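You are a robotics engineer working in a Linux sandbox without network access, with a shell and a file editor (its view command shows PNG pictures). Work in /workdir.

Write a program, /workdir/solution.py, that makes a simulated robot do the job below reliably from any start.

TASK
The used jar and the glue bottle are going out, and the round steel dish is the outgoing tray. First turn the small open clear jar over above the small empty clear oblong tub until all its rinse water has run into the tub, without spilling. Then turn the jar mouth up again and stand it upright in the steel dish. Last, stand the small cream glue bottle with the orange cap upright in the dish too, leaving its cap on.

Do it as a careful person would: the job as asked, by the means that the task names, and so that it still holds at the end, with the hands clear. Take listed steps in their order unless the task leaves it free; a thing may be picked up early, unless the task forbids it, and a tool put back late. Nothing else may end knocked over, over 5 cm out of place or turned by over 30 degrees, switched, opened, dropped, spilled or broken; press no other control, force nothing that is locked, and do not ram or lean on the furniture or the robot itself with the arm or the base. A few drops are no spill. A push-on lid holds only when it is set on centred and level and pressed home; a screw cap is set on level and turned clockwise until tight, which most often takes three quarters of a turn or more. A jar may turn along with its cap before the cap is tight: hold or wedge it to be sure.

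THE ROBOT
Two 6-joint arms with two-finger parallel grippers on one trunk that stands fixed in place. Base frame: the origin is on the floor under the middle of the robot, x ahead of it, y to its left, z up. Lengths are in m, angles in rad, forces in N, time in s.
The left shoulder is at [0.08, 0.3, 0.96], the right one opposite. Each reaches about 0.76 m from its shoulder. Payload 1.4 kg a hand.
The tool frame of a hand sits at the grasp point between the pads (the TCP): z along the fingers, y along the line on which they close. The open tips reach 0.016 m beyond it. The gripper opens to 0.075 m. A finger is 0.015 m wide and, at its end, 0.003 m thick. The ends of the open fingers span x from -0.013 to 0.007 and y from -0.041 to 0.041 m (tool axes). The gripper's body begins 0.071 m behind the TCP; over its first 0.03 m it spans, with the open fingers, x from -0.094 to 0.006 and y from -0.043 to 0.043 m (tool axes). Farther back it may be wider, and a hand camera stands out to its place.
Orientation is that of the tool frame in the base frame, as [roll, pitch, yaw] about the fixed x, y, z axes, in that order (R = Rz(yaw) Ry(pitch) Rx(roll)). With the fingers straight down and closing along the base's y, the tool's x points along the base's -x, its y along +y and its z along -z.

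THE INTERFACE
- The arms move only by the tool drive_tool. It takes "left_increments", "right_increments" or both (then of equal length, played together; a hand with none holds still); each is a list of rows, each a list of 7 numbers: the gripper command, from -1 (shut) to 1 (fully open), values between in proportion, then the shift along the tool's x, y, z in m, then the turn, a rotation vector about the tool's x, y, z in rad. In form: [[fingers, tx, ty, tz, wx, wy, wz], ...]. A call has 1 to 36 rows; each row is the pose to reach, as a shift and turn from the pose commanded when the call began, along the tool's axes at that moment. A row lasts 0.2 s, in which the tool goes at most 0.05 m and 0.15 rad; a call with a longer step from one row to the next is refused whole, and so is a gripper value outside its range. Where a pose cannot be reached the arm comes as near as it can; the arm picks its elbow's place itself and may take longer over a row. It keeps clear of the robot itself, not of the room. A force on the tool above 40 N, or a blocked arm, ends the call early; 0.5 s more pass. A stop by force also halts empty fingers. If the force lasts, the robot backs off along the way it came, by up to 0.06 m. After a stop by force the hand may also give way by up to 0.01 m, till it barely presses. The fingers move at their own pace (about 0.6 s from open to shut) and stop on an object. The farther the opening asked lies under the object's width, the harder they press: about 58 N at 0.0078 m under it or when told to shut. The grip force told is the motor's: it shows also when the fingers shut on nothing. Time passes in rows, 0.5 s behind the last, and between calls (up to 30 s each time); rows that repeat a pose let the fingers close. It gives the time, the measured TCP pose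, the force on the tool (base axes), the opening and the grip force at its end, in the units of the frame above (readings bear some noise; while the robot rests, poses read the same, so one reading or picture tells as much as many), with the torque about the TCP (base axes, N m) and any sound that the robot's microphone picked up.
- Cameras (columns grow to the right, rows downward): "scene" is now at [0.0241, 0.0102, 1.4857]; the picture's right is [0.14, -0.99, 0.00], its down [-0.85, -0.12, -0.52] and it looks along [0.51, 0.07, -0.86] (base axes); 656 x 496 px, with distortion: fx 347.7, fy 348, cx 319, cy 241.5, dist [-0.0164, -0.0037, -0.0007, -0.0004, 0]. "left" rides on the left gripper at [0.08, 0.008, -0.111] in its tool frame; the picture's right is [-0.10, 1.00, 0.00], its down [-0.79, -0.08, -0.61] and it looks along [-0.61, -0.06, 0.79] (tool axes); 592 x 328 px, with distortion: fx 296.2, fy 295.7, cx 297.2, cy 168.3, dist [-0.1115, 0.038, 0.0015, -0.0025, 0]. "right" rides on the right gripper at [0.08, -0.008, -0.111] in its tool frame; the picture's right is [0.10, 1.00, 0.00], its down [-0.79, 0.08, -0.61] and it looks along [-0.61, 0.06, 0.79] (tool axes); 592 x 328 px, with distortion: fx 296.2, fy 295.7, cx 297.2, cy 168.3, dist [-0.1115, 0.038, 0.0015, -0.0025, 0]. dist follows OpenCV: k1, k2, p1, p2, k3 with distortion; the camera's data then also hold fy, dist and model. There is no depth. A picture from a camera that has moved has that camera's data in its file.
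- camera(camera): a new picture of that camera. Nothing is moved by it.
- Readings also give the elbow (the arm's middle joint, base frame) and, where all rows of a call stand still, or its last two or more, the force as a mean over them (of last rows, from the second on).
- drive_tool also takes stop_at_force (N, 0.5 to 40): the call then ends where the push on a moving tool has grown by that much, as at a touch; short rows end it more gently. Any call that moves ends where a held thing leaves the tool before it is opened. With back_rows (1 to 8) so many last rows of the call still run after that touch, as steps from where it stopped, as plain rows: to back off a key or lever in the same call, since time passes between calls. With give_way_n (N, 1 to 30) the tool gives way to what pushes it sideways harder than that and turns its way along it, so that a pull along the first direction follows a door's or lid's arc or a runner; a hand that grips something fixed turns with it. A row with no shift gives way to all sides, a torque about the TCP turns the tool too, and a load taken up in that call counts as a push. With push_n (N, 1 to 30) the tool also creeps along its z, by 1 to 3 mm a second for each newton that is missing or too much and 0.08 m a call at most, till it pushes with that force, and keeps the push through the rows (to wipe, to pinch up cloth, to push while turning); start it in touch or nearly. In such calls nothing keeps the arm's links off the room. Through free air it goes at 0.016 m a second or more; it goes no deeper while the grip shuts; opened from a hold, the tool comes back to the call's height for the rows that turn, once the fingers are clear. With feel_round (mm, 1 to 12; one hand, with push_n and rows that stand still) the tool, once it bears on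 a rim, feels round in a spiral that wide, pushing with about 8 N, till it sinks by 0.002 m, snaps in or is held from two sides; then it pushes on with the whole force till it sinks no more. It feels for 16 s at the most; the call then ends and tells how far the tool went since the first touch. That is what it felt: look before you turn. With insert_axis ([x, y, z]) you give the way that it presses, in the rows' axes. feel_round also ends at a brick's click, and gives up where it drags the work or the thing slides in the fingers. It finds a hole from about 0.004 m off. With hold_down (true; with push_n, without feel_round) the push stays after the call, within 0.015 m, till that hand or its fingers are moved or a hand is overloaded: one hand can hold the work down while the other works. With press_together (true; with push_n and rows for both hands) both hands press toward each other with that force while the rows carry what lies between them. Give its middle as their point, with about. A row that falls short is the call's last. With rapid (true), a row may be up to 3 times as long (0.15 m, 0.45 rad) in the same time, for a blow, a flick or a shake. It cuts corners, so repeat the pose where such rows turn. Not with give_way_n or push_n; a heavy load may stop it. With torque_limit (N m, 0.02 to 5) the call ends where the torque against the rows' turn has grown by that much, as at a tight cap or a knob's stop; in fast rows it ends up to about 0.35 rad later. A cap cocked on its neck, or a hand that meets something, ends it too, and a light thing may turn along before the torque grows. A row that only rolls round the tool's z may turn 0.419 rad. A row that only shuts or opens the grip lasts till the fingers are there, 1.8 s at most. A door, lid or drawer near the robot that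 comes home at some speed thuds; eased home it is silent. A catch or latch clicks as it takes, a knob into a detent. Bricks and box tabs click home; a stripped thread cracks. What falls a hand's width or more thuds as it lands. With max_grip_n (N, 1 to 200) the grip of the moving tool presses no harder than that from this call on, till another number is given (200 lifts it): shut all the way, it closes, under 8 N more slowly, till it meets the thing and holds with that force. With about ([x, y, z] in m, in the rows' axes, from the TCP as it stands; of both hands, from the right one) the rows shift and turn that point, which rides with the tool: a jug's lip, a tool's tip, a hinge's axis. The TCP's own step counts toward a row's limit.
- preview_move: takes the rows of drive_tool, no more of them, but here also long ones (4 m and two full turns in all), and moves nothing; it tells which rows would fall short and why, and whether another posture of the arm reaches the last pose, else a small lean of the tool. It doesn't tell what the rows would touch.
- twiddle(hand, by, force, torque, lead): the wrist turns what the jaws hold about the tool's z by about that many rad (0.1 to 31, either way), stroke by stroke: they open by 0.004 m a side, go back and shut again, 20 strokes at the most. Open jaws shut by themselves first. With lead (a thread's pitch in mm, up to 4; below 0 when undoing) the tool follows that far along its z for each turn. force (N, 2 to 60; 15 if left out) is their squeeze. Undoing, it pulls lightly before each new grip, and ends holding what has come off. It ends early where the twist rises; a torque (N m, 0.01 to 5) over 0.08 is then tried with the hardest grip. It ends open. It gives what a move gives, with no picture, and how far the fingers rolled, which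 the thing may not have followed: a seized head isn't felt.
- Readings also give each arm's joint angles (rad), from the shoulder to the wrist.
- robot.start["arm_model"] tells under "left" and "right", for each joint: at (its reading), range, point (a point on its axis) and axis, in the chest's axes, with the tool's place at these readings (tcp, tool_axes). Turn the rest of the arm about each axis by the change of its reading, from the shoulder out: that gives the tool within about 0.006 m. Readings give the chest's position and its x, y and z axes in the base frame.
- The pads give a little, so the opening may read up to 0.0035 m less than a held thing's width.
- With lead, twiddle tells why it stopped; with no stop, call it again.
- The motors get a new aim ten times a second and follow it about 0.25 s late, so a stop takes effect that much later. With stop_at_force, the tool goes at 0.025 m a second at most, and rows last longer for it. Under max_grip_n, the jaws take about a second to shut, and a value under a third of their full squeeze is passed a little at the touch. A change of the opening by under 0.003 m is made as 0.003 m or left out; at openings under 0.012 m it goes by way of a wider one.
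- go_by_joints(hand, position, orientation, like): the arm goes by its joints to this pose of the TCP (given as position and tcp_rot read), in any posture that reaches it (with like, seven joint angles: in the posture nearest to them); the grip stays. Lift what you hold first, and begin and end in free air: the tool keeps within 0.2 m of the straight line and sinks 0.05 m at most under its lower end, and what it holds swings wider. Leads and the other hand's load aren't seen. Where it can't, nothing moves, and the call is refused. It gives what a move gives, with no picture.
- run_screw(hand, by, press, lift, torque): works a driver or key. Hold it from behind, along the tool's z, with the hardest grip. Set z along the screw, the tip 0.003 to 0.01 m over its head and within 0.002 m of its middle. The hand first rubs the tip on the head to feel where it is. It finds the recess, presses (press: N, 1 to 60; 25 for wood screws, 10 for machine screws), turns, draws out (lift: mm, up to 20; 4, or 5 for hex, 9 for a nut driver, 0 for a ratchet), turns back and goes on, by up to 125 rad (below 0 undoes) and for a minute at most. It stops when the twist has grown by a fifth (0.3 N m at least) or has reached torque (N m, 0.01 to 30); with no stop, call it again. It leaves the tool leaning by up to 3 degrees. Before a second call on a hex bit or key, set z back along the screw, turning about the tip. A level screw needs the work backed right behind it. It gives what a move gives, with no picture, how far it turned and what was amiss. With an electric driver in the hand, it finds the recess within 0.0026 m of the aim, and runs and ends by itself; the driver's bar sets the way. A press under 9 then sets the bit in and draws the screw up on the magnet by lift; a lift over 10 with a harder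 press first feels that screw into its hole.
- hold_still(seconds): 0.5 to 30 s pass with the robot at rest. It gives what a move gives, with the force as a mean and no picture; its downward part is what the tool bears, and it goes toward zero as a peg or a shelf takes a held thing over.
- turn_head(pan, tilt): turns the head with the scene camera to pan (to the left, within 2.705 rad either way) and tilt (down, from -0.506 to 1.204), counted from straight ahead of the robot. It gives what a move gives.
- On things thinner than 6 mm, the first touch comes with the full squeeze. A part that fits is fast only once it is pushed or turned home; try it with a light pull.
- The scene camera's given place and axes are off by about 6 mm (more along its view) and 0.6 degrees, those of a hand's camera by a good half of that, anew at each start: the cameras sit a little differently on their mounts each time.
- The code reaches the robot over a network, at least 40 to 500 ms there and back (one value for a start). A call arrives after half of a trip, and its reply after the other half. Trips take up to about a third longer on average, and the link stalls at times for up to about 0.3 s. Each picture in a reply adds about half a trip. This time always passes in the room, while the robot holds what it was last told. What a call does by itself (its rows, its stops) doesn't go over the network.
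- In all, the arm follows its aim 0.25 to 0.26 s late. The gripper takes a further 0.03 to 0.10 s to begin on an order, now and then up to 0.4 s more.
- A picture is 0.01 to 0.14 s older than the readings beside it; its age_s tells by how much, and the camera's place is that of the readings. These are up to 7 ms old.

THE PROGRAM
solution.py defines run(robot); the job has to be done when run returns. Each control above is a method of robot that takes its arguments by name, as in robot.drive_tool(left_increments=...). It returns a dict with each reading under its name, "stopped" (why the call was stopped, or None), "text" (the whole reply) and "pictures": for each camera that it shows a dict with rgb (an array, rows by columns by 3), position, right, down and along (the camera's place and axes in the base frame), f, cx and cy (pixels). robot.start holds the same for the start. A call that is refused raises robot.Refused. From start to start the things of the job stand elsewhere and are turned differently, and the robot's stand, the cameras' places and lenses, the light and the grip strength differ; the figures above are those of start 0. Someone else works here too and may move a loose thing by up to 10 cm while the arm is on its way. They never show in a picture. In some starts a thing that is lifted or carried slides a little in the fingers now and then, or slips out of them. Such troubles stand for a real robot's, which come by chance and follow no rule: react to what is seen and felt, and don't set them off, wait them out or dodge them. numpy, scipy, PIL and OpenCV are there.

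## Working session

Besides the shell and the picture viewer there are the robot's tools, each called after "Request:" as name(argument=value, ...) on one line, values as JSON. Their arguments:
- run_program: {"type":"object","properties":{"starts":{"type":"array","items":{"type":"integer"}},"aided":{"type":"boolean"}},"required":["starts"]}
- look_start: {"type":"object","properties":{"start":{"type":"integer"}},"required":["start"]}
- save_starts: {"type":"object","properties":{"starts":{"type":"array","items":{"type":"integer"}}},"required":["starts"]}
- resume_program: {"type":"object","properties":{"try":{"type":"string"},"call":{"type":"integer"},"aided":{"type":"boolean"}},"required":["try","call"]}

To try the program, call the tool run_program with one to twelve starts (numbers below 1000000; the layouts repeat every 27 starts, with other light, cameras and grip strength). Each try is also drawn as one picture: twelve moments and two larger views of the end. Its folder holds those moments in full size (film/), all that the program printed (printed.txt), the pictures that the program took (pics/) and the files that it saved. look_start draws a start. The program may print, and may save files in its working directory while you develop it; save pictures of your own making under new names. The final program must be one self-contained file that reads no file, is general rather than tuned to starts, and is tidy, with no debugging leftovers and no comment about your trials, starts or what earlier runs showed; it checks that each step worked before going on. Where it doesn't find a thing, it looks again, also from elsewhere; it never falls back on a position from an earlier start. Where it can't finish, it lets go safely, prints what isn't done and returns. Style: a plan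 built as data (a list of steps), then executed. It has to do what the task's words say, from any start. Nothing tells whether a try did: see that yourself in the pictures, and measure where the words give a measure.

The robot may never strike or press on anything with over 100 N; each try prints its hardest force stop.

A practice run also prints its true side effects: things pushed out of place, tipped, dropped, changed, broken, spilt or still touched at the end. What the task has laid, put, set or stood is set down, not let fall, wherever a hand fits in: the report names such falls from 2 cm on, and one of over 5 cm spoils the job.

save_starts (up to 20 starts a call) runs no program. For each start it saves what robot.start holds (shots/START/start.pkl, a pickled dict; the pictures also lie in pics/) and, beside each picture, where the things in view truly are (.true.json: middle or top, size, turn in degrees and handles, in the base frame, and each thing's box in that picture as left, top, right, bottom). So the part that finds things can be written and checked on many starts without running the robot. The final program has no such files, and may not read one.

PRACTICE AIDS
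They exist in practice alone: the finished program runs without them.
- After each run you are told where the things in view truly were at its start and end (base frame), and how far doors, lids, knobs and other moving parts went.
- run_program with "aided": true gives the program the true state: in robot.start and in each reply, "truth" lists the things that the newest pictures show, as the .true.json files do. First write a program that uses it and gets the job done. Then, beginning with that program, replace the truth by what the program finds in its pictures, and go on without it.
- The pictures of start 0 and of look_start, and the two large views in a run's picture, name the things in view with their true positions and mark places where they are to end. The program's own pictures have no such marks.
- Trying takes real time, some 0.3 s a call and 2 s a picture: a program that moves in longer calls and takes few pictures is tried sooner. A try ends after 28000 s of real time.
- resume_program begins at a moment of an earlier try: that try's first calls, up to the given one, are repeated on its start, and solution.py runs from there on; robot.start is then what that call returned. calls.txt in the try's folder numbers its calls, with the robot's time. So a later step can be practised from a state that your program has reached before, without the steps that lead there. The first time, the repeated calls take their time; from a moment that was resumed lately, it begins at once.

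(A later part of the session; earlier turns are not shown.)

View /workdir/m1016.png

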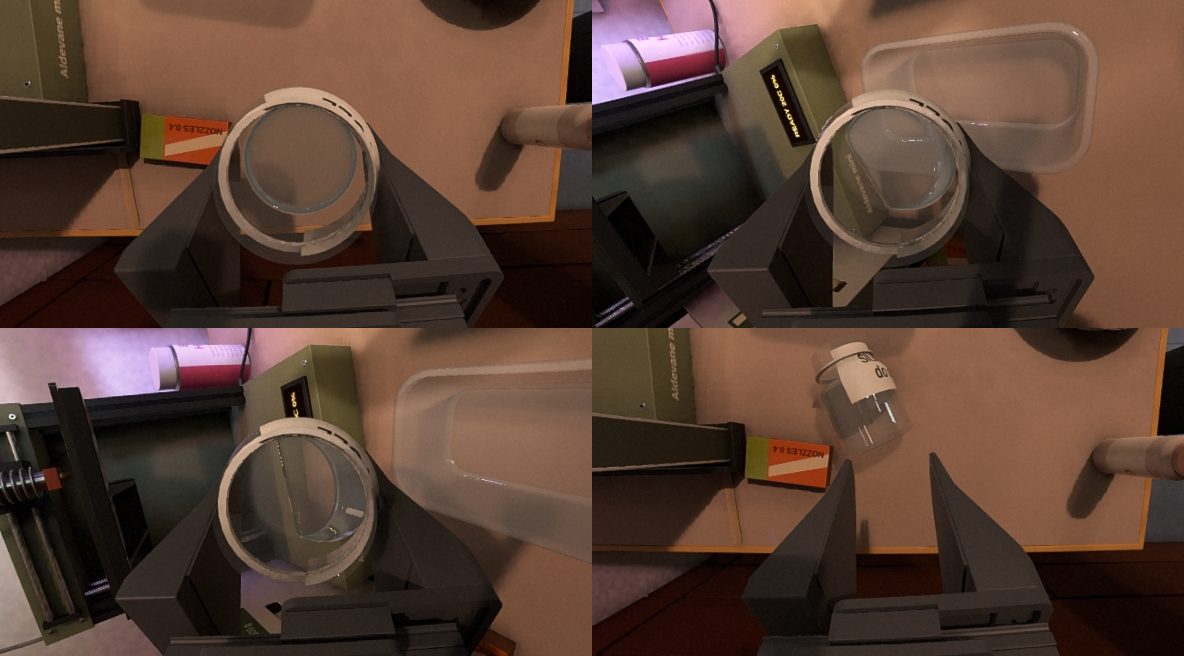

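Request:
run_program(starts=[1018,1019,1020,1021,1022,1023,1024,1026,1027,1028])

```text
start 1018: the program ran to its end; ended at 159 s after 100 calls; force stops 0; side effects: none; picture: runs/043_start1018/film.png
truly, at the start (base frame, m): silica gel jar middle [0.405, 0.213, 0.784], turned 173.0 degrees; dry box middle [0.567, -0.011, 0.77], turned -168.0 degrees; nut dish top [0.335, 0.011, 0.754], turned -71.0 degrees; small glue bottle middle [0.323, 0.178, 0.795], turned -124.0 degrees; near blue lid flap middle [0.452, -0.363, 0.841], turned to 222.0 degrees (shut 0.0, open 222.0); duct tape roll middle [0.4, -0.278, 0.824], turned 0.0 degrees; white gauge strip middle [0.418, -0.397, 0.741], its own corners [[0.382, -0.425, 0.74], [0.463, -0.389, 0.74], [0.454, -0.369, 0.74], [0.373, -0.405, 0.74]], 100% lying open; glue bottle cap middle [0.323, 0.178, 0.842], turned -124.0 degrees; grey note card middle [0.383, -0.238, 0.842], its own corners [[0.318, -0.217, 0.745], [0.442, -0.207, 0.744], [0.447, -0.253, 0.939], [0.323, -0.263, 0.94]], 27% lying open; big laptop s key middle [0.454, -0.55, 0.76], slid to -0.0 (shut 0.0, open 0.002); clear tool box middle [0.448, -0.232, 0.805], turned -90.0 degrees; parts leaflet middle [0.443, -0.203, 0.849], its own corners [[0.311, -0.185, 0.744], [0.511, -0.293, 0.744], [0.514, -0.294, 0.954], [0.311, -0.175, 0.954]], 5% lying open; big laptop space key middle [0.419, -0.618, 0.76], slid to -0.0 (shut 0.0, open 0.002); bubble mailer middle [0.443, -0.158, 0.894], its own corners [[0.344, -0.165, 0.744], [0.542, -0.165, 0.744], [0.542, -0.165, 1.044], [0.344, -0.165, 1.044]], 3% lying open; big laptop middle [0.43, -0.663, 0.751], turned -89.0 degrees; rear blue lid flap middle [0.444, -0.125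, 0.83], turned to 258.0 degrees (shut 0.0, open 258.0)
truly, at the end (base frame, m): silica gel jar middle [0.326, -0.01, 0.798], turned 137.0 degrees; dry box middle [0.567, -0.011, 0.77], turned -168.0 degrees; nut dish top [0.335, 0.011, 0.754], turned -71.0 degrees; small glue bottle middle [0.349, 0.042, 0.809], turned -134.0 degrees; near blue lid flap middle [0.452, -0.363, 0.841], turned to 222.0 degrees (shut 0.0, open 222.0); duct tape roll middle [0.4, -0.278, 0.824], turned 0.0 degrees; white gauge strip middle [0.418, -0.397, 0.741], its own corners [[0.382, -0.425, 0.74], [0.463, -0.389, 0.74], [0.454, -0.369, 0.74], [0.373, -0.405, 0.74]], 100% lying open; grey note card middle [0.383, -0.238, 0.842], its own corners [[0.318, -0.217, 0.745], [0.442, -0.207, 0.744], [0.447, -0.253, 0.939], [0.323, -0.263, 0.94]], 27% lying open; big laptop s key middle [0.454, -0.55, 0.76], slid to -0.0 (shut 0.0, open 0.002); clear tool box middle [0.448, -0.232, 0.805], turned -90.0 degrees; big laptop power button middle [0.524, -0.513, 0.76], slid to -0.0 (shut 0.0, open 0.001); parts leaflet middle [0.443, -0.203, 0.849], its own corners [[0.311, -0.185, 0.744], [0.511, -0.293, 0.744], [0.514, -0.294, 0.954], [0.311, -0.175, 0.954]], 5% lying open; big laptop space key middle [0.419, -0.618, 0.76], slid to -0.0 (shut 0.0, open 0.002); bubble mailer middle [0.443, -0.158, 0.894], its own corners [[0.344, -0.165, 0.744], [0.542, -0.165, 0.744], [0.542, -0.165, 1.044], [0.344, -0.165, 1.044]], 3% lying open; glue bottle cap middle [0.349, 0.042, 0.856], turned -134.0 degrees; big laptop middle [0.43, -0.663, 0.751], turned -89.0 degrees
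truly, parts that move: near blue lid flap turns from 0 (shut) to 222 (open) degrees: 222 at the start, 222 to 222 on the way, 222 at the end; big laptop s key slides from 0 (shut) to 2 (open) mm: -0 at the start, -0 to -0 on the way, -0 at the end; big laptop space key slides from 0 (shut) to 2 (open) mm: -0 at the start, -0 to -0 on the way, -0 at the end; rear blue lid flap turns from 0 (shut) to 258 (open) degrees: 258 at the start, 258 to 258 on the way, 258 at the end; big laptop power button slides from 0 (shut) to 1 (open) mm: -0 at the start, -0 to -0 on the way, -0 at the end; small printer start button slides from 0 (shut) to 2 (open) mm: -0 at the start, -0 to -0 on the way, -0 at the end; small printer arm slides from 6 (shut) to -130 (open) mm: -0 at the start, -0 to -0 on the way, -0 at the end; small printer head slides from -90 (shut) to 20 (open) mm: 0 at the start, 0 to 0 on the way, 0 at the end
Done: the jar is emptied and stands in the dish with the glue bottle.

start 1019: the program ran to its end; ended at 181 s after 93 calls; force stops 0; side effects: none; picture: runs/043_start1019/film.png
truly, at the start (base frame, m): silica gel jar middle [0.5, 0.2, 0.784], turned 95.0 degrees; dry box middle [0.596, -0.025, 0.77], turned -118.0 degrees; nut dish top [0.383, -0.066, 0.754], turned -64.0 degrees; small glue bottle middle [0.432, 0.097, 0.795], turned 60.0 degrees; grey note card middle [0.434, -0.286, 0.841], its own corners [[0.369, -0.264, 0.746], [0.493, -0.252, 0.744], [0.5, -0.303, 0.938], [0.375, -0.314, 0.939]], 30% lying open; duct tape roll middle [0.45, -0.328, 0.824], turned 0.0 degrees; parts leaflet middle [0.493, -0.253, 0.849], its own corners [[0.361, -0.235, 0.744], [0.561, -0.343, 0.744], [0.564, -0.344, 0.954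], [0.361, -0.225, 0.954]], 5% lying open; bubble mailer middle [0.493, -0.208, 0.894], its own corners [[0.394, -0.215, 0.744], [0.592, -0.215, 0.744], [0.592, -0.215, 1.044], [0.394, -0.215, 1.044]], 3% lying open; glue bottle cap middle [0.432, 0.097, 0.842], turned 60.0 degrees; clear tool box middle [0.498, -0.282, 0.805], turned -90.0 degrees; near blue lid flap middle [0.502, -0.413, 0.841], turned to 222.0 degrees (shut 0.0, open 222.0); rear blue lid flap middle [0.494, -0.175, 0.83], turned to 258.0 degrees (shut 0.0, open 258.0); white gauge strip middle [0.468, -0.447, 0.741], its own corners [[0.432, -0.475, 0.74], [0.513, -0.439, 0.74], [0.504, -0.419, 0.74], [0.423, -0.455, 0.74]], 100% lying open; steel parts dish middle [0.383, -0.066, 0.761], turned -64.0 degrees; nozzle pack middle [0.678, 0.128, 0.749], turned -8.0 degrees; big laptop s key middle [0.504, -0.6, 0.76], slid to -0.0 (shut 0.0, open 0.002)
truly, at the end (base frame, m): silica gel jar middle [0.369, -0.085, 0.798], turned 69.0 degrees; dry box middle [0.596, -0.025, 0.77], turned -118.0 degrees; nut dish top [0.383, -0.066, 0.754], turned -64.0 degrees; small glue bottle middle [0.407, -0.034, 0.809], turned -111.0 degrees; grey note card middle [0.434, -0.286, 0.841], its own corners [[0.369, -0.264, 0.746], [0.493, -0.252, 0.744], [0.5, -0.303, 0.938], [0.375, -0.314, 0.939]], 30% lying open; duct tape roll middle [0.45, -0.328, 0.824], turned 0.0 degrees; parts leaflet middle [0.493, -0.253, 0.849], its own corners [[0.361, -0.235, 0.744], [0.561, -0.343, 0.744], [0.564, -0.344, 0.954], [0.361, -0.225, 0.954]], 5% lying open; bubble mailer middle [0.493, -0.208, 0.894], its own corners [[0.394, -0.215, 0.744], [0.592, -0.215, 0.744], [0.592, -0.215, 1.044], [0.394, -0.215, 1.044]],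 3% lying open; clear tool box middle [0.498, -0.282, 0.805], turned -90.0 degrees; near blue lid flap middle [0.502, -0.413, 0.841], turned to 222.0 degrees (shut 0.0, open 222.0); rear blue lid flap middle [0.494, -0.175, 0.83], turned to 258.0 degrees (shut 0.0, open 258.0); white gauge strip middle [0.468, -0.447, 0.741], its own corners [[0.432, -0.475, 0.74], [0.513, -0.439, 0.74], [0.504, -0.419, 0.74], [0.423, -0.455, 0.74]], 100% lying open; steel parts dish middle [0.383, -0.066, 0.761], turned -64.0 degrees; glue bottle cap middle [0.407, -0.034, 0.856], turned -111.0 degrees; big laptop s key middle [0.504, -0.6, 0.76], slid to -0.0 (shut 0.0, open 0.002); nozzle pack middle [0.678, 0.128, 0.749], turned -8.0 degrees
truly, parts that move: near blue lid flap turns from 0 (shut) to 222 (open) degrees: 222 at the start, 222 to 222 on the way, 222 at the end; rear blue lid flap turns from 0 (shut) to 258 (open) degrees: 258 at the start, 258 to 258 on the way, 258 at the end; big laptop s key slides from 0 (shut) to 2 (open) mm: -0 at the start, -0 to -0 on the way, -0 at the end; small printer start button slides from 0 (shut) to 2 (open) mm: -0 at the start, -0 to -0 on the way, -0 at the end; small printer arm slides from 6 (shut) to -130 (open) mm: -0 at the start, -0 to -0 on the way, -0 at the end; small printer head slides from -90 (shut) to 20 (open) mm: 0 at the start, 0 to 0 on the way, 0 at the end; big laptop space key slides from 0 (shut) to 2 (open) mm: -0 at the start, -0 to -0 on the way, -0 at the end
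Done: the jar is emptied and stands in the dish with the glue bottle.

start 1020: the program ran to its end; ended at 175 s after 93 calls; force stops 0; side effects: none; picture: runs/043_start1020/film.png
truly, at the start (base frame, m): silica gel jar middle [0.521, 0.191, 0.784], turned -36.0 degrees; dry box middle [0.582, -0.018, 0.77], turned -64.0 degrees; nut dish top [0.354, -0.045, 0.754], turned 137.0 degrees; small glue bottle middle [0.365, 0.09, 0.795], turned -175.0 degrees; grey note card middle [0.381, -0.283, 0.84], its own corners [[0.315, -0.258, 0.746], [0.439, -0.245, 0.745], [0.447, -0.303, 0.936], [0.323, -0.316, 0.937]], 33% lying open; duct tape roll middle [0.4, -0.328, 0.824], turned 0.0 degrees; parts leaflet middle [0.443, -0.253, 0.849], its own corners [[0.311, -0.235, 0.744], [0.511, -0.343, 0.744], [0.514, -0.344, 0.954], [0.311, -0.225, 0.954]], 5% lying open; bubble mailer middle [0.443, -0.208, 0.894], its own corners [[0.344, -0.215, 0.744], [0.542, -0.215, 0.744], [0.542, -0.215, 1.044], [0.344, -0.215, 1.044]], 3% lying open; clear tool box middle [0.448, -0.282, 0.805], turned -90.0 degrees; near blue lid flap middle [0.452, -0.413, 0.841], turned to 222.0 degrees (shut 0.0, open 222.0); rear blue lid flap middle [0.444, -0.175, 0.83], turned to 258.0 degrees (shut 0.0, open 258.0); glue bottle cap middle [0.365, 0.09, 0.842], turned -175.0 degrees; white gauge strip middle [0.418, -0.447, 0.741], its own corners [[0.382, -0.475, 0.74], [0.463, -0.439, 0.74], [0.454, -0.419, 0.74], [0.373, -0.455, 0.74]], 100% lying open; steel parts dish middle [0.354, -0.045, 0.761], turned 137.0 degrees; nozzle pack middle [0.628, 0.128, 0.749], turned -8.0 degrees; big laptop escape key middle [0.504, -0.549, 0.76], slid to -0.0 (shut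 0.0, open 0.002)
truly, at the end (base frame, m): silica gel jar middle [0.331, -0.053, 0.798], turned 114.0 degrees; dry box middle [0.582, -0.018, 0.77], turned -64.0 degrees; nut dish top [0.354, -0.045, 0.754], turned 138.0 degrees; small glue bottle middle [0.39, -0.031, 0.809], turned 150.0 degrees; grey note card middle [0.381, -0.283, 0.84], its own corners [[0.315, -0.258, 0.746], [0.439, -0.245, 0.745], [0.447, -0.303, 0.936], [0.323, -0.316, 0.937]], 33% lying open; duct tape roll middle [0.4, -0.328, 0.824], turned 0.0 degrees; parts leaflet middle [0.443, -0.253, 0.849], its own corners [[0.311, -0.235, 0.744], [0.511, -0.343, 0.744], [0.514, -0.344, 0.954], [0.311, -0.225, 0.954]], 5% lying open; bubble mailer middle [0.443, -0.208, 0.894], its own corners [[0.344, -0.215, 0.744], [0.542, -0.215, 0.744], [0.542, -0.215, 1.044], [0.344, -0.215, 1.044]], 3% lying open; clear tool box middle [0.448, -0.282, 0.805], turned -90.0 degrees; near blue lid flap middle [0.452, -0.413, 0.841], turned to 222.0 degrees (shut 0.0, open 222.0); rear blue lid flap middle [0.444, -0.175, 0.83], turned to 258.0 degrees (shut 0.0, open 258.0); white gauge strip middle [0.418, -0.447, 0.741], its own corners [[0.382, -0.475, 0.74], [0.463, -0.439, 0.74], [0.454, -0.419, 0.74], [0.373, -0.455, 0.74]], 100% lying open; glue bottle cap middle [0.39, -0.031, 0.856], turned 150.0 degrees; steel parts dish middle [0.354, -0.045, 0.761], turned 138.0 degrees; big laptop escape key middle [0.504, -0.549, 0.76], slid to -0.0 (shut 0.0, open 0.002); big laptop s key middle [0.454, -0.6, 0.76], slid to -0.0 (shut 0.0, open 0.002)
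truly, parts that move: near blue lid flap turns from 0 (shut) to 222 (open) degrees: 222 at the start, 222 to 222 on the way, 222 at the end; rear blue lid flap turns from 0 (shut) to 258 (open) degrees: 258 at the start, 258 to 258 on the way, 258 at the end; big laptop escape key slides from 0 (shut) to 2 (open) mm: -0 at the start, -0 to -0 on the way, -0 at the end; small printer start button slides from 0 (shut) to 2 (open) mm: -0 at the start, -0 to -0 on the way, -0 at the end; small printer arm slides from 6 (shut) to -130 (open) mm: -0 at the start, -0 to -0 on the way, -0 at the end; small printer head slides from -90 (shut) to 20 (open) mm: 0 at the start, 0 to 0 on the way, 0 at the end; big laptop s key slides from 0 (shut) to 2 (open) mm: -0 at the start, -0 to -0 on the way, -0 at the end
Done: the jar is emptied and stands in the dish with the glue bottle.

start 1021: the program ran to its end; ended at 150 s after 96 calls; force stops 0; side effects: none; picture: runs/043_start1021/film.png
truly, at the start (base frame, m): silica gel jar middle [0.563, 0.12, 0.784], turned -15.0 degrees; dry box middle [0.646, -0.053, 0.77], turned -92.0 degrees; nut dish top [0.465, -0.063, 0.754], turned 40.0 degrees; small glue bottle middle [0.449, 0.187, 0.795], turned 21.0 degrees; glue bottle cap middle [0.449, 0.187, 0.842], turned 21.0 degrees; grey note card middle [0.483, -0.288, 0.842], its own corners [[0.418, -0.267, 0.745], [0.542, -0.257, 0.744], [0.547, -0.303, 0.939], [0.423, -0.313, 0.94]], 27% lying open; duct tape roll middle [0.5, -0.328, 0.824], turned 0.0 degrees; parts leaflet middle [0.543, -0.253, 0.849], its own corners [[0.411, -0.235, 0.744], [0.611, -0.343, 0.744], [0.614, -0.344, 0.954], [0.411, -0.225, 0.954]], 5% lying open; bubble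 mailer middle [0.543, -0.208, 0.894], its own corners [[0.444, -0.215, 0.744], [0.642, -0.215, 0.744], [0.642, -0.215, 1.044], [0.444, -0.215, 1.044]], 3% lying open; clear tool box middle [0.548, -0.282, 0.805], turned -90.0 degrees; near blue lid flap middle [0.552, -0.413, 0.841], turned to 222.0 degrees (shut 0.0, open 222.0); rear blue lid flap middle [0.544, -0.175, 0.83], turned to 258.0 degrees (shut 0.0, open 258.0); steel parts dish middle [0.465, -0.063, 0.761], turned 40.0 degrees; fuse case middle [0.655, -0.294, 0.774], turned -90.0 degrees; nozzle pack middle [0.728, 0.128, 0.749], turned -8.0 degrees; big laptop s key middle [0.554, -0.6, 0.76], slid to -0.0 (shut 0.0, open 0.002)
truly, at the end (base frame, m): silica gel jar middle [0.459, -0.086, 0.798], turned -31.0 degrees; dry box middle [0.646, -0.053, 0.77], turned -92.0 degrees; nut dish top [0.465, -0.063, 0.754], turned 40.0 degrees; small glue bottle middle [0.477, -0.032, 0.809], turned 2.0 degrees; grey note card middle [0.483, -0.288, 0.842], its own corners [[0.418, -0.267, 0.745], [0.542, -0.257, 0.744], [0.547, -0.303, 0.939], [0.423, -0.313, 0.94]], 27% lying open; duct tape roll middle [0.5, -0.328, 0.824], turned 0.0 degrees; parts leaflet middle [0.543, -0.253, 0.849], its own corners [[0.411, -0.235, 0.744], [0.611, -0.343, 0.744], [0.614, -0.344, 0.954], [0.411, -0.225, 0.954]], 5% lying open; bubble mailer middle [0.543, -0.208, 0.894], its own corners [[0.444, -0.215, 0.744], [0.642, -0.215, 0.744], [0.642, -0.215, 1.044], [0.444, -0.215, 1.044]], 3% lying open; clear tool box middle [0.548, -0.282, 0.805], turned -90.0 degrees; near blue lid flap middle [0.552, -0.413, 0.841], turned to 222.0 degrees (shut 0.0, open 222.0); rear blue lid flap middle [0.544, -0.175, 0.83], turned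 to 258.0 degrees (shut 0.0, open 258.0); steel parts dish middle [0.465, -0.063, 0.761], turned 40.0 degrees; glue bottle cap middle [0.477, -0.032, 0.856], turned 2.0 degrees; big laptop s key middle [0.554, -0.6, 0.76], slid to -0.0 (shut 0.0, open 0.002); nozzle pack middle [0.728, 0.128, 0.749], turned -8.0 degrees; big laptop space key middle [0.519, -0.668, 0.76], slid to -0.0 (shut 0.0, open 0.002)
truly, parts that move: near blue lid flap turns from 0 (shut) to 222 (open) degrees: 222 at the start, 222 to 222 on the way, 222 at the end; rear blue lid flap turns from 0 (shut) to 258 (open) degrees: 258 at the start, 258 to 258 on the way, 258 at the end; big laptop s key slides from 0 (shut) to 2 (open) mm: -0 at the start, -0 to -0 on the way, -0 at the end; small printer start button slides from 0 (shut) to 2 (open) mm: -0 at the start, -0 to -0 on the way, -0 at the end; small printer arm slides from 6 (shut) to -130 (open) mm: -0 at the start, -0 to -0 on the way, -0 at the end; small printer head slides from -90 (shut) to 20 (open) mm: 0 at the start, 0 to 0 on the way, 0 at the end; big laptop space key slides from 0 (shut) to 2 (open) mm: -0 at the start, -0 to -0 on the way, -0 at the end
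Done: the jar is emptied and stands in the dish with the glue bottle.

start 1022: the program ran to its end; ended at 170 s after 94 calls; force stops 0; side effects: none; picture: runs/043_start1022/film.png
truly, at the start (base frame, m): silica gel jar middle [0.468, 0.177, 0.784], turned -151.0 degrees; dry box middle [0.565, -0.055, 0.77], turned 92.0 degrees; nut dish top [0.367, -0.037, 0.754], turned 112.0 degrees; small glue bottle middle [0.348, 0.098, 0.795], turned 122.0 degrees; grey note card middle [0.383, -0.283, 0.84], its own corners [[0.317, -0.257, 0.746], [0.441, -0.244, 0.745], [0.449, -0.303, 0.935], [0.325, -0.316, 0.937]], 33% lying open; duct tape roll middle [0.4, -0.328, 0.824], turned 0.0 degrees; parts leaflet middle [0.443, -0.253, 0.849], its own corners [[0.311, -0.235, 0.744], [0.511, -0.343, 0.744], [0.514, -0.344, 0.954], [0.311, -0.225, 0.954]], 5% lying open; bubble mailer middle [0.443, -0.208, 0.894], its own corners [[0.344, -0.215, 0.744], [0.542, -0.215, 0.744], [0.542, -0.215, 1.044], [0.344, -0.215, 1.044]], 3% lying open; clear tool box middle [0.448, -0.282, 0.805], turned -90.0 degrees; near blue lid flap middle [0.452, -0.413, 0.841], turned to 222.0 degrees (shut 0.0, open 222.0); rear blue lid flap middle [0.444, -0.175, 0.83], turned to 258.0 degrees (shut 0.0, open 258.0); glue bottle cap middle [0.348, 0.098, 0.842], turned 122.0 degrees; white gauge strip middle [0.418, -0.447, 0.741], its own corners [[0.382, -0.475, 0.74], [0.463, -0.439, 0.74], [0.454, -0.419, 0.74], [0.373, -0.455, 0.74]], 100% lying open; steel parts dish middle [0.367, -0.037, 0.761], turned 112.0 degrees; nozzle pack middle [0.628, 0.128, 0.749], turned -8.0 degrees; big laptop escape key middle [0.504, -0.549, 0.76], slid to -0.0 (shut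 0.0, open 0.002)
truly, at the end (base frame, m): silica gel jar middle [0.345, -0.052, 0.798], turned 167.0 degrees; dry box middle [0.565, -0.055, 0.77], turned 92.0 degrees; nut dish top [0.367, -0.037, 0.754], turned 112.0 degrees; small glue bottle middle [0.398, -0.018, 0.809], turned -107.0 degrees; grey note card middle [0.383, -0.283, 0.84], its own corners [[0.317, -0.258, 0.746], [0.441, -0.244, 0.745], [0.449, -0.303, 0.935], [0.325, -0.316, 0.937]], 33% lying open; duct tape roll middle [0.4, -0.328, 0.824], turned 0.0 degrees; parts leaflet middle [0.443, -0.253, 0.849], its own corners [[0.311, -0.235, 0.744], [0.511, -0.343, 0.744], [0.514, -0.344, 0.954], [0.311, -0.225, 0.954]], 5% lying open; bubble mailer middle [0.443, -0.208, 0.894], its own corners [[0.344, -0.215, 0.744], [0.542, -0.215, 0.744], [0.542, -0.215, 1.044], [0.344, -0.215, 1.044]], 3% lying open; clear tool box middle [0.448, -0.282, 0.805], turned -90.0 degrees; near blue lid flap middle [0.452, -0.413, 0.841], turned to 222.0 degrees (shut 0.0, open 222.0); rear blue lid flap middle [0.444, -0.175, 0.83], turned to 258.0 degrees (shut 0.0, open 258.0); white gauge strip middle [0.418, -0.447, 0.741], its own corners [[0.382, -0.475, 0.74], [0.463, -0.439, 0.74], [0.454, -0.419, 0.74], [0.373, -0.455, 0.74]], 100% lying open; glue bottle cap middle [0.398, -0.018, 0.856], turned -107.0 degrees; steel parts dish middle [0.367, -0.037, 0.761], turned 112.0 degrees; big laptop escape key middle [0.504, -0.549, 0.76], slid to -0.0 (shut 0.0, open 0.002); big laptop s key middle [0.454, -0.6, 0.76], slid to -0.0 (shut 0.0, open 0.002)
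truly, parts that move: near blue lid flap turns from 0 (shut) to 222 (open) degrees: 222 at the start, 222 to 222 on the way, 222 at the end; rear blue lid flap turns from 0 (shut) to 258 (open) degrees: 258 at the start, 258 to 258 on the way, 258 at the end; big laptop escape key slides from 0 (shut) to 2 (open) mm: -0 at the start, -0 to -0 on the way, -0 at the end; small printer start button slides from 0 (shut) to 2 (open) mm: -0 at the start, -0 to -0 on the way, -0 at the end; small printer head slides from -90 (shut) to 20 (open) mm: 0 at the start, 0 to 0 on the way, 0 at the end; small printer arm slides from 6 (shut) to -130 (open) mm: -0 at the start, -0 to -0 on the way, -0 at the end; big laptop s key slides from 0 (shut) to 2 (open) mm: -0 at the start, -0 to -0 on the way, -0 at the end
Done: the jar is emptied and stands in the dish with the glue bottle.

start 1023: the program ran to its end; ended at 184 s after 97 calls; force stops 0; side effects: none; picture: runs/043_start1023/film.png
truly, at the start (base frame, m): silica gel jar middle [0.551, 0.171, 0.784], turned -105.0 degrees; dry box middle [0.564, -0.043, 0.77], turned -104.0 degrees; nut dish top [0.384, 0.002, 0.754], turned 69.0 degrees; small glue bottle middle [0.445, 0.192, 0.795], turned -87.0 degrees; glue bottle cap middle [0.445, 0.192, 0.842], turned -87.0 degrees; grey note card middle [0.433, -0.287, 0.841], its own corners [[0.368, -0.265, 0.746], [0.492, -0.254, 0.744], [0.498, -0.303, 0.938], [0.374, -0.314, 0.939]], 29% lying open; duct tape roll middle [0.45, -0.328, 0.824], turned 0.0 degrees; parts leaflet middle [0.493, -0.253, 0.849], its own corners [[0.361, -0.235, 0.744], [0.561, -0.343, 0.744], [0.564, -0.344, 0.954], [0.361, -0.225, 0.954]], 5% lying open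; bubble mailer middle [0.493, -0.208, 0.894], its own corners [[0.394, -0.215, 0.744], [0.592, -0.215, 0.744], [0.592, -0.215, 1.044], [0.394, -0.215, 1.044]], 3% lying open; clear tool box middle [0.498, -0.282, 0.805], turned -90.0 degrees; near blue lid flap middle [0.502, -0.413, 0.841], turned to 222.0 degrees (shut 0.0, open 222.0); rear blue lid flap middle [0.494, -0.175, 0.83], turned to 258.0 degrees (shut 0.0, open 258.0); white gauge strip middle [0.468, -0.447, 0.741], its own corners [[0.432, -0.475, 0.74], [0.513, -0.439, 0.74], [0.504, -0.419, 0.74], [0.423, -0.455, 0.74]], 100% lying open; steel parts dish middle [0.384, 0.002, 0.761], turned 69.0 degrees; nozzle pack middle [0.678, 0.128, 0.749], turned -8.0 degrees; big laptop escape key middle [0.554, -0.549, 0.76], slid to -0.0 (shut 0.0, open 0.002)
truly, at the end (base frame, m): silica gel jar middle [0.372, -0.016, 0.798], turned -138.0 degrees; dry box middle [0.564, -0.043, 0.77], turned -104.0 degrees; nut dish top [0.384, 0.002, 0.754], turned 69.0 degrees; small glue bottle middle [0.404, 0.029, 0.809], turned -117.0 degrees; grey note card middle [0.433, -0.287, 0.841], its own corners [[0.368, -0.265, 0.746], [0.492, -0.254, 0.744], [0.498, -0.303, 0.938], [0.374, -0.314, 0.939]], 29% lying open; duct tape roll middle [0.45, -0.328, 0.824], turned 0.0 degrees; parts leaflet middle [0.493, -0.253, 0.849], its own corners [[0.361, -0.235, 0.744], [0.561, -0.343, 0.744], [0.564, -0.344, 0.954], [0.361, -0.225, 0.954]], 5% lying open; bubble mailer middle [0.493, -0.208, 0.894], its own corners [[0.394, -0.215, 0.744], [0.592, -0.215, 0.744], [0.592, -0.215, 1.044], [0.394, -0.215, 1.044]], 3% lying open; clear tool box middle [0.498, -0.282, 0.805], turned -90.0 degrees; near blue lid flap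 middle [0.502, -0.413, 0.841], turned to 222.0 degrees (shut 0.0, open 222.0); rear blue lid flap middle [0.494, -0.175, 0.83], turned to 258.0 degrees (shut 0.0, open 258.0); white gauge strip middle [0.468, -0.447, 0.741], its own corners [[0.432, -0.475, 0.74], [0.513, -0.439, 0.74], [0.504, -0.419, 0.74], [0.423, -0.455, 0.74]], 100% lying open; glue bottle cap middle [0.404, 0.029, 0.856], turned -117.0 degrees; steel parts dish middle [0.384, 0.002, 0.761], turned 69.0 degrees; big laptop escape key middle [0.554, -0.549, 0.76], slid to -0.0 (shut 0.0, open 0.002); big laptop s key middle [0.504, -0.6, 0.76], slid to -0.0 (shut 0.0, open 0.002)
truly, parts that move: near blue lid flap turns from 0 (shut) to 222 (open) degrees: 222 at the start, 222 to 222 on the way, 222 at the end; rear blue lid flap turns from 0 (shut) to 258 (open) degrees: 258 at the start, 258 to 258 on the way, 258 at the end; big laptop escape key slides from 0 (shut) to 2 (open) mm: -0 at the start, -0 to -0 on the way, -0 at the end; small printer start button slides from 0 (shut) to 2 (open) mm: -0 at the start, -0 to -0 on the way, -0 at the end; small printer head slides from -90 (shut) to 20 (open) mm: 0 at the start, 0 to 0 on the way, 0 at the end; small printer arm slides from 6 (shut) to -130 (open) mm: -0 at the start, -0 to -0 on the way, -0 at the end; big laptop s key slides from 0 (shut) to 2 (open) mm: -0 at the start, -0 to -0 on the way, -0 at the end
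Done: the jar is emptied and stands in the dish with the glue bottle.

start 1024: the program ran to its end; ended at 196 s after 98 calls; force stops 0; side effects: none; picture: runs/043_start1024/film.png
truly, at the start (base frame, m): silica gel jar middle [0.437, 0.129, 0.784], turned 118.0 degrees; dry box middle [0.584, -0.05, 0.77], turned -99.0 degrees; nut dish top [0.408, -0.053, 0.754], turned 12.0 degrees; small glue bottle middle [0.294, 0.183, 0.795], turned 72.0 degrees; grey note card middle [0.382, -0.277, 0.837], its own corners [[0.314, -0.247, 0.746], [0.437, -0.23, 0.745], [0.449, -0.302, 0.931], [0.326, -0.319, 0.932]], 41% lying open; duct tape roll middle [0.4, -0.328, 0.825], turned 1.0 degrees; parts leaflet middle [0.443, -0.253, 0.849], its own corners [[0.311, -0.234, 0.744], [0.51, -0.343, 0.744], [0.514, -0.344, 0.954], [0.311, -0.225, 0.954]], 6% lying open; glue bottle cap middle [0.294, 0.183, 0.842], turned 72.0 degrees; bubble mailer middle [0.443, -0.208, 0.894], its own corners [[0.344, -0.215, 0.744], [0.542, -0.215, 0.744], [0.542, -0.215, 1.044], [0.344, -0.215, 1.044]], 3% lying open; clear tool box middle [0.448, -0.282, 0.805], turned -90.0 degrees; near blue lid flap middle [0.452, -0.412, 0.841], turned to 222.0 degrees (shut 0.0, open 222.0); rear blue lid flap middle [0.444, -0.175, 0.83], turned to 258.0 degrees (shut 0.0, open 258.0); white gauge strip middle [0.418, -0.447, 0.741], its own corners [[0.382, -0.475, 0.74], [0.463, -0.439, 0.74], [0.454, -0.419, 0.74], [0.373, -0.455, 0.74]], 100% lying open; steel parts dish middle [0.408, -0.053, 0.761], turned 12.0 degrees; nozzle pack middle [0.628, 0.128, 0.749], turned -8.0 degrees; big laptop escape key middle [0.504, -0.549, 0.76], slid to -0.0 (shut 0.0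, open 0.002)
truly, at the end (base frame, m): silica gel jar middle [0.399, -0.073, 0.798], turned 100.0 degrees; dry box middle [0.584, -0.05, 0.77], turned -99.0 degrees; nut dish top [0.408, -0.053, 0.754], turned 12.0 degrees; small glue bottle middle [0.429, -0.02, 0.809], turned 55.0 degrees; grey note card middle [0.381, -0.276, 0.837], its own corners [[0.313, -0.243, 0.746], [0.437, -0.229, 0.745], [0.448, -0.303, 0.93], [0.324, -0.317, 0.931]], 42% lying open; duct tape roll middle [0.4, -0.328, 0.825], turned 1.0 degrees; parts leaflet middle [0.443, -0.253, 0.849], its own corners [[0.312, -0.235, 0.744], [0.51, -0.343, 0.744], [0.513, -0.343, 0.954], [0.311, -0.223, 0.954]], 5% lying open; bubble mailer middle [0.443, -0.208, 0.894], its own corners [[0.344, -0.215, 0.744], [0.542, -0.215, 0.744], [0.542, -0.215, 1.044], [0.344, -0.215, 1.044]], 3% lying open; clear tool box middle [0.448, -0.282, 0.805], turned -90.0 degrees; near blue lid flap middle [0.452, -0.412, 0.841], turned to 222.0 degrees (shut 0.0, open 222.0); rear blue lid flap middle [0.444, -0.175, 0.83], turned to 258.0 degrees (shut 0.0, open 258.0); white gauge strip middle [0.418, -0.447, 0.741], its own corners [[0.382, -0.475, 0.74], [0.463, -0.439, 0.74], [0.454, -0.419, 0.74], [0.373, -0.455, 0.74]], 100% lying open; fuse case lid middle [0.555, -0.294, 0.81], turned -90.0 degrees; fuse case middle [0.555, -0.294, 0.774], turned -90.0 degrees; steel parts dish middle [0.408, -0.053, 0.761], turned 12.0 degrees; glue bottle cap middle [0.429, -0.02, 0.856], turned 55.0 degrees
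truly, parts that move: near blue lid flap turns from 0 (shut) to 222 (open) degrees: 222 at the start, 222 to 222 on the way, 222 at the end; rear blue lid flap turns from 0 (shut) to 258 (open) degrees: 258 at the start, 258 to 258 on the way, 258 at the end; big laptop escape key slides from 0 (shut) to 2 (open) mm: -0 at the start, -0 to -0 on the way, -0 at the end; small printer start button slides from 0 (shut) to 2 (open) mm: -0 at the start, -0 to -0 on the way, -0 at the end; small printer arm slides from 6 (shut) to -130 (open) mm: -0 at the start, -0 to -0 on the way, -0 at the end; small printer head slides from -90 (shut) to 20 (open) mm: 0 at the start, 0 to 0 on the way, 0 at the end; big laptop s key slides from 0 (shut) to 2 (open) mm: -0 at the start, -0 to -0 on the way, -0 at the end
Done: the jar is emptied and stands in the dish with the glue bottle.

start 1026: the program ran to its end; ended at 182 s after 101 calls; force stops 0; side effects: none; picture: runs/043_start1026/film.png
truly, at the start (base frame, m): silica gel jar middle [0.499, 0.134, 0.784], turned 115.0 degrees; dry box middle [0.67, -0.032, 0.77], turned -119.0 degrees; nut dish top [0.483, -0.026, 0.754], turned 17.0 degrees; small glue bottle middle [0.403, 0.206, 0.795], turned -143.0 degrees; glue bottle cap middle [0.403, 0.206, 0.842], turned -143.0 degrees; grey note card middle [0.483, -0.288, 0.842], its own corners [[0.418, -0.267, 0.745], [0.542, -0.257, 0.744], [0.547, -0.303, 0.939], [0.423, -0.313, 0.94]], 27% lying open; duct tape roll middle [0.5, -0.328, 0.824], turned 0.0 degrees; parts leaflet middle [0.543, -0.253, 0.849], its own corners [[0.411, -0.235, 0.744], [0.611, -0.343, 0.744], [0.614, -0.344, 0.954], [0.411, -0.225, 0.954]], 5% lying open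; bubble mailer middle [0.543, -0.208, 0.894], its own corners [[0.444, -0.215, 0.744], [0.642, -0.215, 0.744], [0.642, -0.215, 1.044], [0.444, -0.215, 1.044]], 3% lying open; clear tool box middle [0.548, -0.282, 0.805], turned -90.0 degrees; near blue lid flap middle [0.552, -0.413, 0.841], turned to 222.0 degrees (shut 0.0, open 222.0); rear blue lid flap middle [0.544, -0.175, 0.83], turned to 258.0 degrees (shut 0.0, open 258.0); white gauge strip middle [0.518, -0.447, 0.741], its own corners [[0.482, -0.475, 0.74], [0.563, -0.439, 0.74], [0.554, -0.419, 0.74], [0.473, -0.455, 0.74]], 100% lying open; steel parts dish middle [0.483, -0.026, 0.761], turned 17.0 degrees; fuse case middle [0.655, -0.294, 0.774], turned -90.0 degrees; nozzle pack middle [0.728, 0.128, 0.749], turned -8.0 degrees
truly, at the end (base frame, m): silica gel jar middle [0.475, -0.049, 0.798], turned 107.0 degrees; dry box middle [0.67, -0.032, 0.77], turned -119.0 degrees; nut dish top [0.483, -0.026, 0.754], turned 18.0 degrees; small glue bottle middle [0.494, 0.01, 0.809], turned 52.0 degrees; grey note card middle [0.483, -0.288, 0.842], its own corners [[0.418, -0.267, 0.745], [0.542, -0.257, 0.744], [0.547, -0.303, 0.939], [0.423, -0.313, 0.94]], 27% lying open; duct tape roll middle [0.5, -0.328, 0.824], turned 0.0 degrees; parts leaflet middle [0.543, -0.253, 0.849], its own corners [[0.411, -0.235, 0.744], [0.611, -0.343, 0.744], [0.614, -0.344, 0.954], [0.411, -0.225, 0.954]], 5% lying open; bubble mailer middle [0.543, -0.208, 0.894], its own corners [[0.444, -0.215, 0.744], [0.642, -0.215, 0.744], [0.642, -0.215, 1.044], [0.444, -0.215, 1.044]], 3% lying open; clear tool box middle [0.548, -0.282, 0.805], turned -90.0 degrees; near blue lid flap middle [0.552, -0.413, 0.841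], turned to 222.0 degrees (shut 0.0, open 222.0); rear blue lid flap middle [0.544, -0.175, 0.83], turned to 258.0 degrees (shut 0.0, open 258.0); white gauge strip middle [0.518, -0.447, 0.741], its own corners [[0.482, -0.475, 0.74], [0.563, -0.439, 0.74], [0.554, -0.419, 0.74], [0.473, -0.455, 0.74]], 100% lying open; glue bottle cap middle [0.494, 0.01, 0.856], turned 52.0 degrees; steel parts dish middle [0.483, -0.026, 0.761], turned 18.0 degrees; big laptop s key middle [0.554, -0.6, 0.76], slid to -0.0 (shut 0.0, open 0.002); nozzle pack middle [0.728, 0.128, 0.749], turned -8.0 degrees
truly, parts that move: near blue lid flap turns from 0 (shut) to 222 (open) degrees: 222 at the start, 222 to 222 on the way, 222 at the end; rear blue lid flap turns from 0 (shut) to 258 (open) degrees: 258 at the start, 258 to 258 on the way, 258 at the end; small printer start button slides from 0 (shut) to 2 (open) mm: -0 at the start, -0 to -0 on the way, -0 at the end; small printer arm slides from 6 (shut) to -130 (open) mm: -0 at the start, -0 to -0 on the way, -0 at the end; small printer head slides from -90 (shut) to 20 (open) mm: 0 at the start, 0 to 0 on the way, 0 at the end; big laptop s key slides from 0 (shut) to 2 (open) mm: -0 at the start, -0 to -0 on the way, -0 at the end
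Done: the jar is emptied and stands in the dish with the glue bottle.

start 1027: the program ran to its end; ended at 174 s after 100 calls; force stops 0; side effects: none; picture: runs/043_start1027/film.png
truly, at the start (base frame, m): silica gel jar middle [0.483, 0.181, 0.784], turned 65.0 degrees; dry box middle [0.622, 0.012, 0.77], turned -7.0 degrees; nut dish top [0.433, 0.0, 0.754], turned -179.0 degrees; small glue bottle middle [0.378, 0.168, 0.795], turned -96.0 degrees; glue bottle cap middle [0.378, 0.168, 0.842], turned -96.0 degrees; grey note card middle [0.434, -0.235, 0.841], its own corners [[0.369, -0.211, 0.746], [0.493, -0.201, 0.745], [0.499, -0.254, 0.937], [0.375, -0.264, 0.938]], 30% lying open; duct tape roll middle [0.45, -0.278, 0.824], turned 0.0 degrees; parts leaflet middle [0.493, -0.203, 0.849], its own corners [[0.361, -0.185, 0.744], [0.561, -0.293, 0.744], [0.565, -0.294, 0.954], [0.361, -0.175, 0.954]], 6% lying open; bubble mailer middle [0.493, -0.158, 0.894], its own corners [[0.394, -0.165, 0.744], [0.592, -0.165, 0.744], [0.592, -0.165, 1.044], [0.394, -0.165, 1.044]], 3% lying open; clear tool box middle [0.498, -0.232, 0.805], turned -90.0 degrees; rear blue lid flap middle [0.494, -0.125, 0.83], turned to 258.0 degrees (shut 0.0, open 258.0); near blue lid flap middle [0.502, -0.363, 0.841], turned to 222.0 degrees (shut 0.0, open 222.0); white gauge strip middle [0.468, -0.397, 0.741], its own corners [[0.432, -0.425, 0.74], [0.513, -0.389, 0.74], [0.504, -0.369, 0.74], [0.423, -0.405, 0.74]], 100% lying open; steel parts dish middle [0.433, 0.0, 0.761], turned -179.0 degrees; fuse case middle [0.605, -0.244, 0.774], turned -90.0 degrees; nozzle pack middle [0.678, 0.178, 0.749], turned -8.0 degrees
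truly, at the end (base frame, m): silica gel jar middle [0.423, -0.022, 0.798], turned 56.0 degrees; dry box middle [0.622, 0.012, 0.77], turned -7.0 degrees; nut dish top [0.433, 0.0, 0.754], turned -179.0 degrees; small glue bottle middle [0.45, 0.031, 0.809], turned -105.0 degrees; grey note card middle [0.434, -0.235, 0.841], its own corners [[0.369, -0.211, 0.746], [0.493, -0.201, 0.745], [0.499, -0.254, 0.937], [0.375, -0.264, 0.938]], 30% lying open; duct tape roll middle [0.45, -0.278, 0.824], turned 0.0 degrees; parts leaflet middle [0.493, -0.203, 0.849], its own corners [[0.361, -0.185, 0.744], [0.561, -0.293, 0.744], [0.565, -0.294, 0.954], [0.361, -0.175, 0.954]], 6% lying open; bubble mailer middle [0.493, -0.158, 0.894], its own corners [[0.394, -0.165, 0.744], [0.592, -0.165, 0.744], [0.592, -0.165, 1.044], [0.394, -0.165, 1.044]], 3% lying open; clear tool box middle [0.498, -0.232, 0.805], turned -90.0 degrees; rear blue lid flap middle [0.494, -0.125, 0.83], turned to 258.0 degrees (shut 0.0, open 258.0); near blue lid flap middle [0.502, -0.363, 0.841], turned to 222.0 degrees (shut 0.0, open 222.0); white gauge strip middle [0.468, -0.397, 0.741], its own corners [[0.432, -0.425, 0.74], [0.513, -0.389, 0.74], [0.504, -0.369, 0.74], [0.423, -0.405, 0.74]], 100% lying open; glue bottle cap middle [0.45, 0.031, 0.856], turned -105.0 degrees; steel parts dish middle [0.433, 0.0, 0.761], turned -179.0 degrees; nozzle pack middle [0.678, 0.178, 0.749], turned -8.0 degrees; big laptop escape key middle [0.554, -0.499, 0.76], slid to -0.0 (shut 0.0, open 0.002)
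truly, parts that move: rear blue lid flap turns from 0 (shut) to 258 (open) degrees: 258 at the start, 258 to 258 on the way, 258 at the end; near blue lid flap turns from 0 (shut) to 222 (open) degrees: 222 at the start, 222 to 222 on the way, 222 at the end; small printer start button slides from 0 (shut) to 2 (open) mm: -0 at the start, -0 to -0 on the way, -0 at the end; small printer arm slides from 6 (shut) to -130 (open) mm: -0 at the start, -0 to -0 on the way, -0 at the end; small printer head slides from -90 (shut) to 20 (open) mm: 0 at the start, 0 to 0 on the way, 0 at the end; big laptop escape key slides from 0 (shut) to 2 (open) mm: -0 at the start, -0 to -0 on the way, -0 at the end
Done: the jar is emptied and stands in the dish with the glue bottle.

start 1028: the program ran to its end; ended at 172 s after 99 calls; force stops 0; side effects: none; picture: runs/043_start1028/film.png
truly, at the start (base frame, m): silica gel jar middle [0.563, 0.148, 0.784], turned -140.0 degrees; dry box middle [0.615, -0.045, 0.77], turned -110.0 degrees; nut dish top [0.402, -0.019, 0.754], turned 6.0 degrees; small glue bottle middle [0.423, 0.116, 0.795], turned 47.0 degrees; grey note card middle [0.433, -0.287, 0.841], its own corners [[0.368, -0.265, 0.746], [0.492, -0.253, 0.744], [0.498, -0.303, 0.938], [0.374, -0.314, 0.939]], 28% lying open; duct tape roll middle [0.45, -0.328, 0.824], turned 0.0 degrees; glue bottle cap middle [0.423, 0.116, 0.842], turned 47.0 degrees; parts leaflet middle [0.493, -0.253, 0.849], its own corners [[0.361, -0.235, 0.744], [0.561, -0.343, 0.744], [0.564, -0.344, 0.954], [0.361, -0.225, 0.954]], 5% lying open; bubble mailer middle [0.493, -0.208, 0.894], its own corners [[0.394, -0.215, 0.744], [0.592, -0.215, 0.744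], [0.592, -0.215, 1.044], [0.394, -0.215, 1.044]], 3% lying open; clear tool box middle [0.498, -0.282, 0.805], turned -90.0 degrees; near blue lid flap middle [0.502, -0.413, 0.841], turned to 222.0 degrees (shut 0.0, open 222.0); rear blue lid flap middle [0.494, -0.175, 0.83], turned to 258.0 degrees (shut 0.0, open 258.0); white gauge strip middle [0.468, -0.447, 0.741], its own corners [[0.432, -0.475, 0.74], [0.513, -0.439, 0.74], [0.504, -0.419, 0.74], [0.423, -0.455, 0.74]], 100% lying open; steel parts dish middle [0.402, -0.019, 0.761], turned 6.0 degrees; nozzle pack middle [0.678, 0.128, 0.749], turned -8.0 degrees; big laptop escape key middle [0.554, -0.549, 0.76], slid to -0.0 (shut 0.0, open 0.002)
truly, at the end (base frame, m): silica gel jar middle [0.419, -0.009, 0.798], turned -20.0 degrees; dry box middle [0.615, -0.045, 0.77], turned -110.0 degrees; nut dish top [0.402, -0.019, 0.754], turned 6.0 degrees; small glue bottle middle [0.372, -0.038, 0.809], turned -173.0 degrees; grey note card middle [0.433, -0.287, 0.841], its own corners [[0.368, -0.265, 0.746], [0.492, -0.253, 0.744], [0.498, -0.303, 0.938], [0.374, -0.314, 0.939]], 28% lying open; duct tape roll middle [0.45, -0.328, 0.824], turned 0.0 degrees; parts leaflet middle [0.493, -0.253, 0.849], its own corners [[0.361, -0.235, 0.744], [0.561, -0.343, 0.744], [0.564, -0.344, 0.954], [0.361, -0.225, 0.954]], 5% lying open; bubble mailer middle [0.493, -0.208, 0.894], its own corners [[0.394, -0.215, 0.744], [0.592, -0.215, 0.744], [0.592, -0.215, 1.044], [0.394, -0.215, 1.044]], 3% lying open; clear tool box middle [0.498, -0.282, 0.805], turned -90.0 degrees; near blue lid flap middle [0.502, -0.413, 0.841], turned to 222.0 degrees (shut 0.0, open 222.0); rear blue lid flap middle [0.494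, -0.175, 0.83], turned to 258.0 degrees (shut 0.0, open 258.0); white gauge strip middle [0.468, -0.447, 0.741], its own corners [[0.432, -0.475, 0.74], [0.513, -0.439, 0.74], [0.504, -0.419, 0.74], [0.423, -0.455, 0.74]], 100% lying open; glue bottle cap middle [0.372, -0.038, 0.856], turned -173.0 degrees; steel parts dish middle [0.402, -0.019, 0.761], turned 6.0 degrees; big laptop escape key middle [0.554, -0.549, 0.76], slid to -0.0 (shut 0.0, open 0.002); big laptop s key middle [0.504, -0.6, 0.76], slid to -0.0 (shut 0.0, open 0.002)
truly, parts that move: near blue lid flap turns from 0 (shut) to 222 (open) degrees: 222 at the start, 222 to 222 on the way, 222 at the end; rear blue lid flap turns from 0 (shut) to 258 (open) degrees: 258 at the start, 258 to 258 on the way, 258 at the end; big laptop escape key slides from 0 (shut) to 2 (open) mm: -0 at the start, -0 to -0 on the way, -0 at the end; big laptop s key slides from 0 (shut) to 2 (open) mm: -0 at the start, -0 to -0 on the way, -0 at the end; small printer start button slides from 0 (shut) to 2 (open) mm: -0 at the start, -0 to -0 on the way, -0 at the end; small printer arm slides from 6 (shut) to -130 (open) mm: -0 at the start, -0 to -0 on the way, -0 at the end; small printer head slides from -90 (shut) to 20 (open) mm: 0 at the start, 0 to 0 on the way, 0 at the end
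Done: the jar is emptied and stands in the dish with the glue bottle.
```

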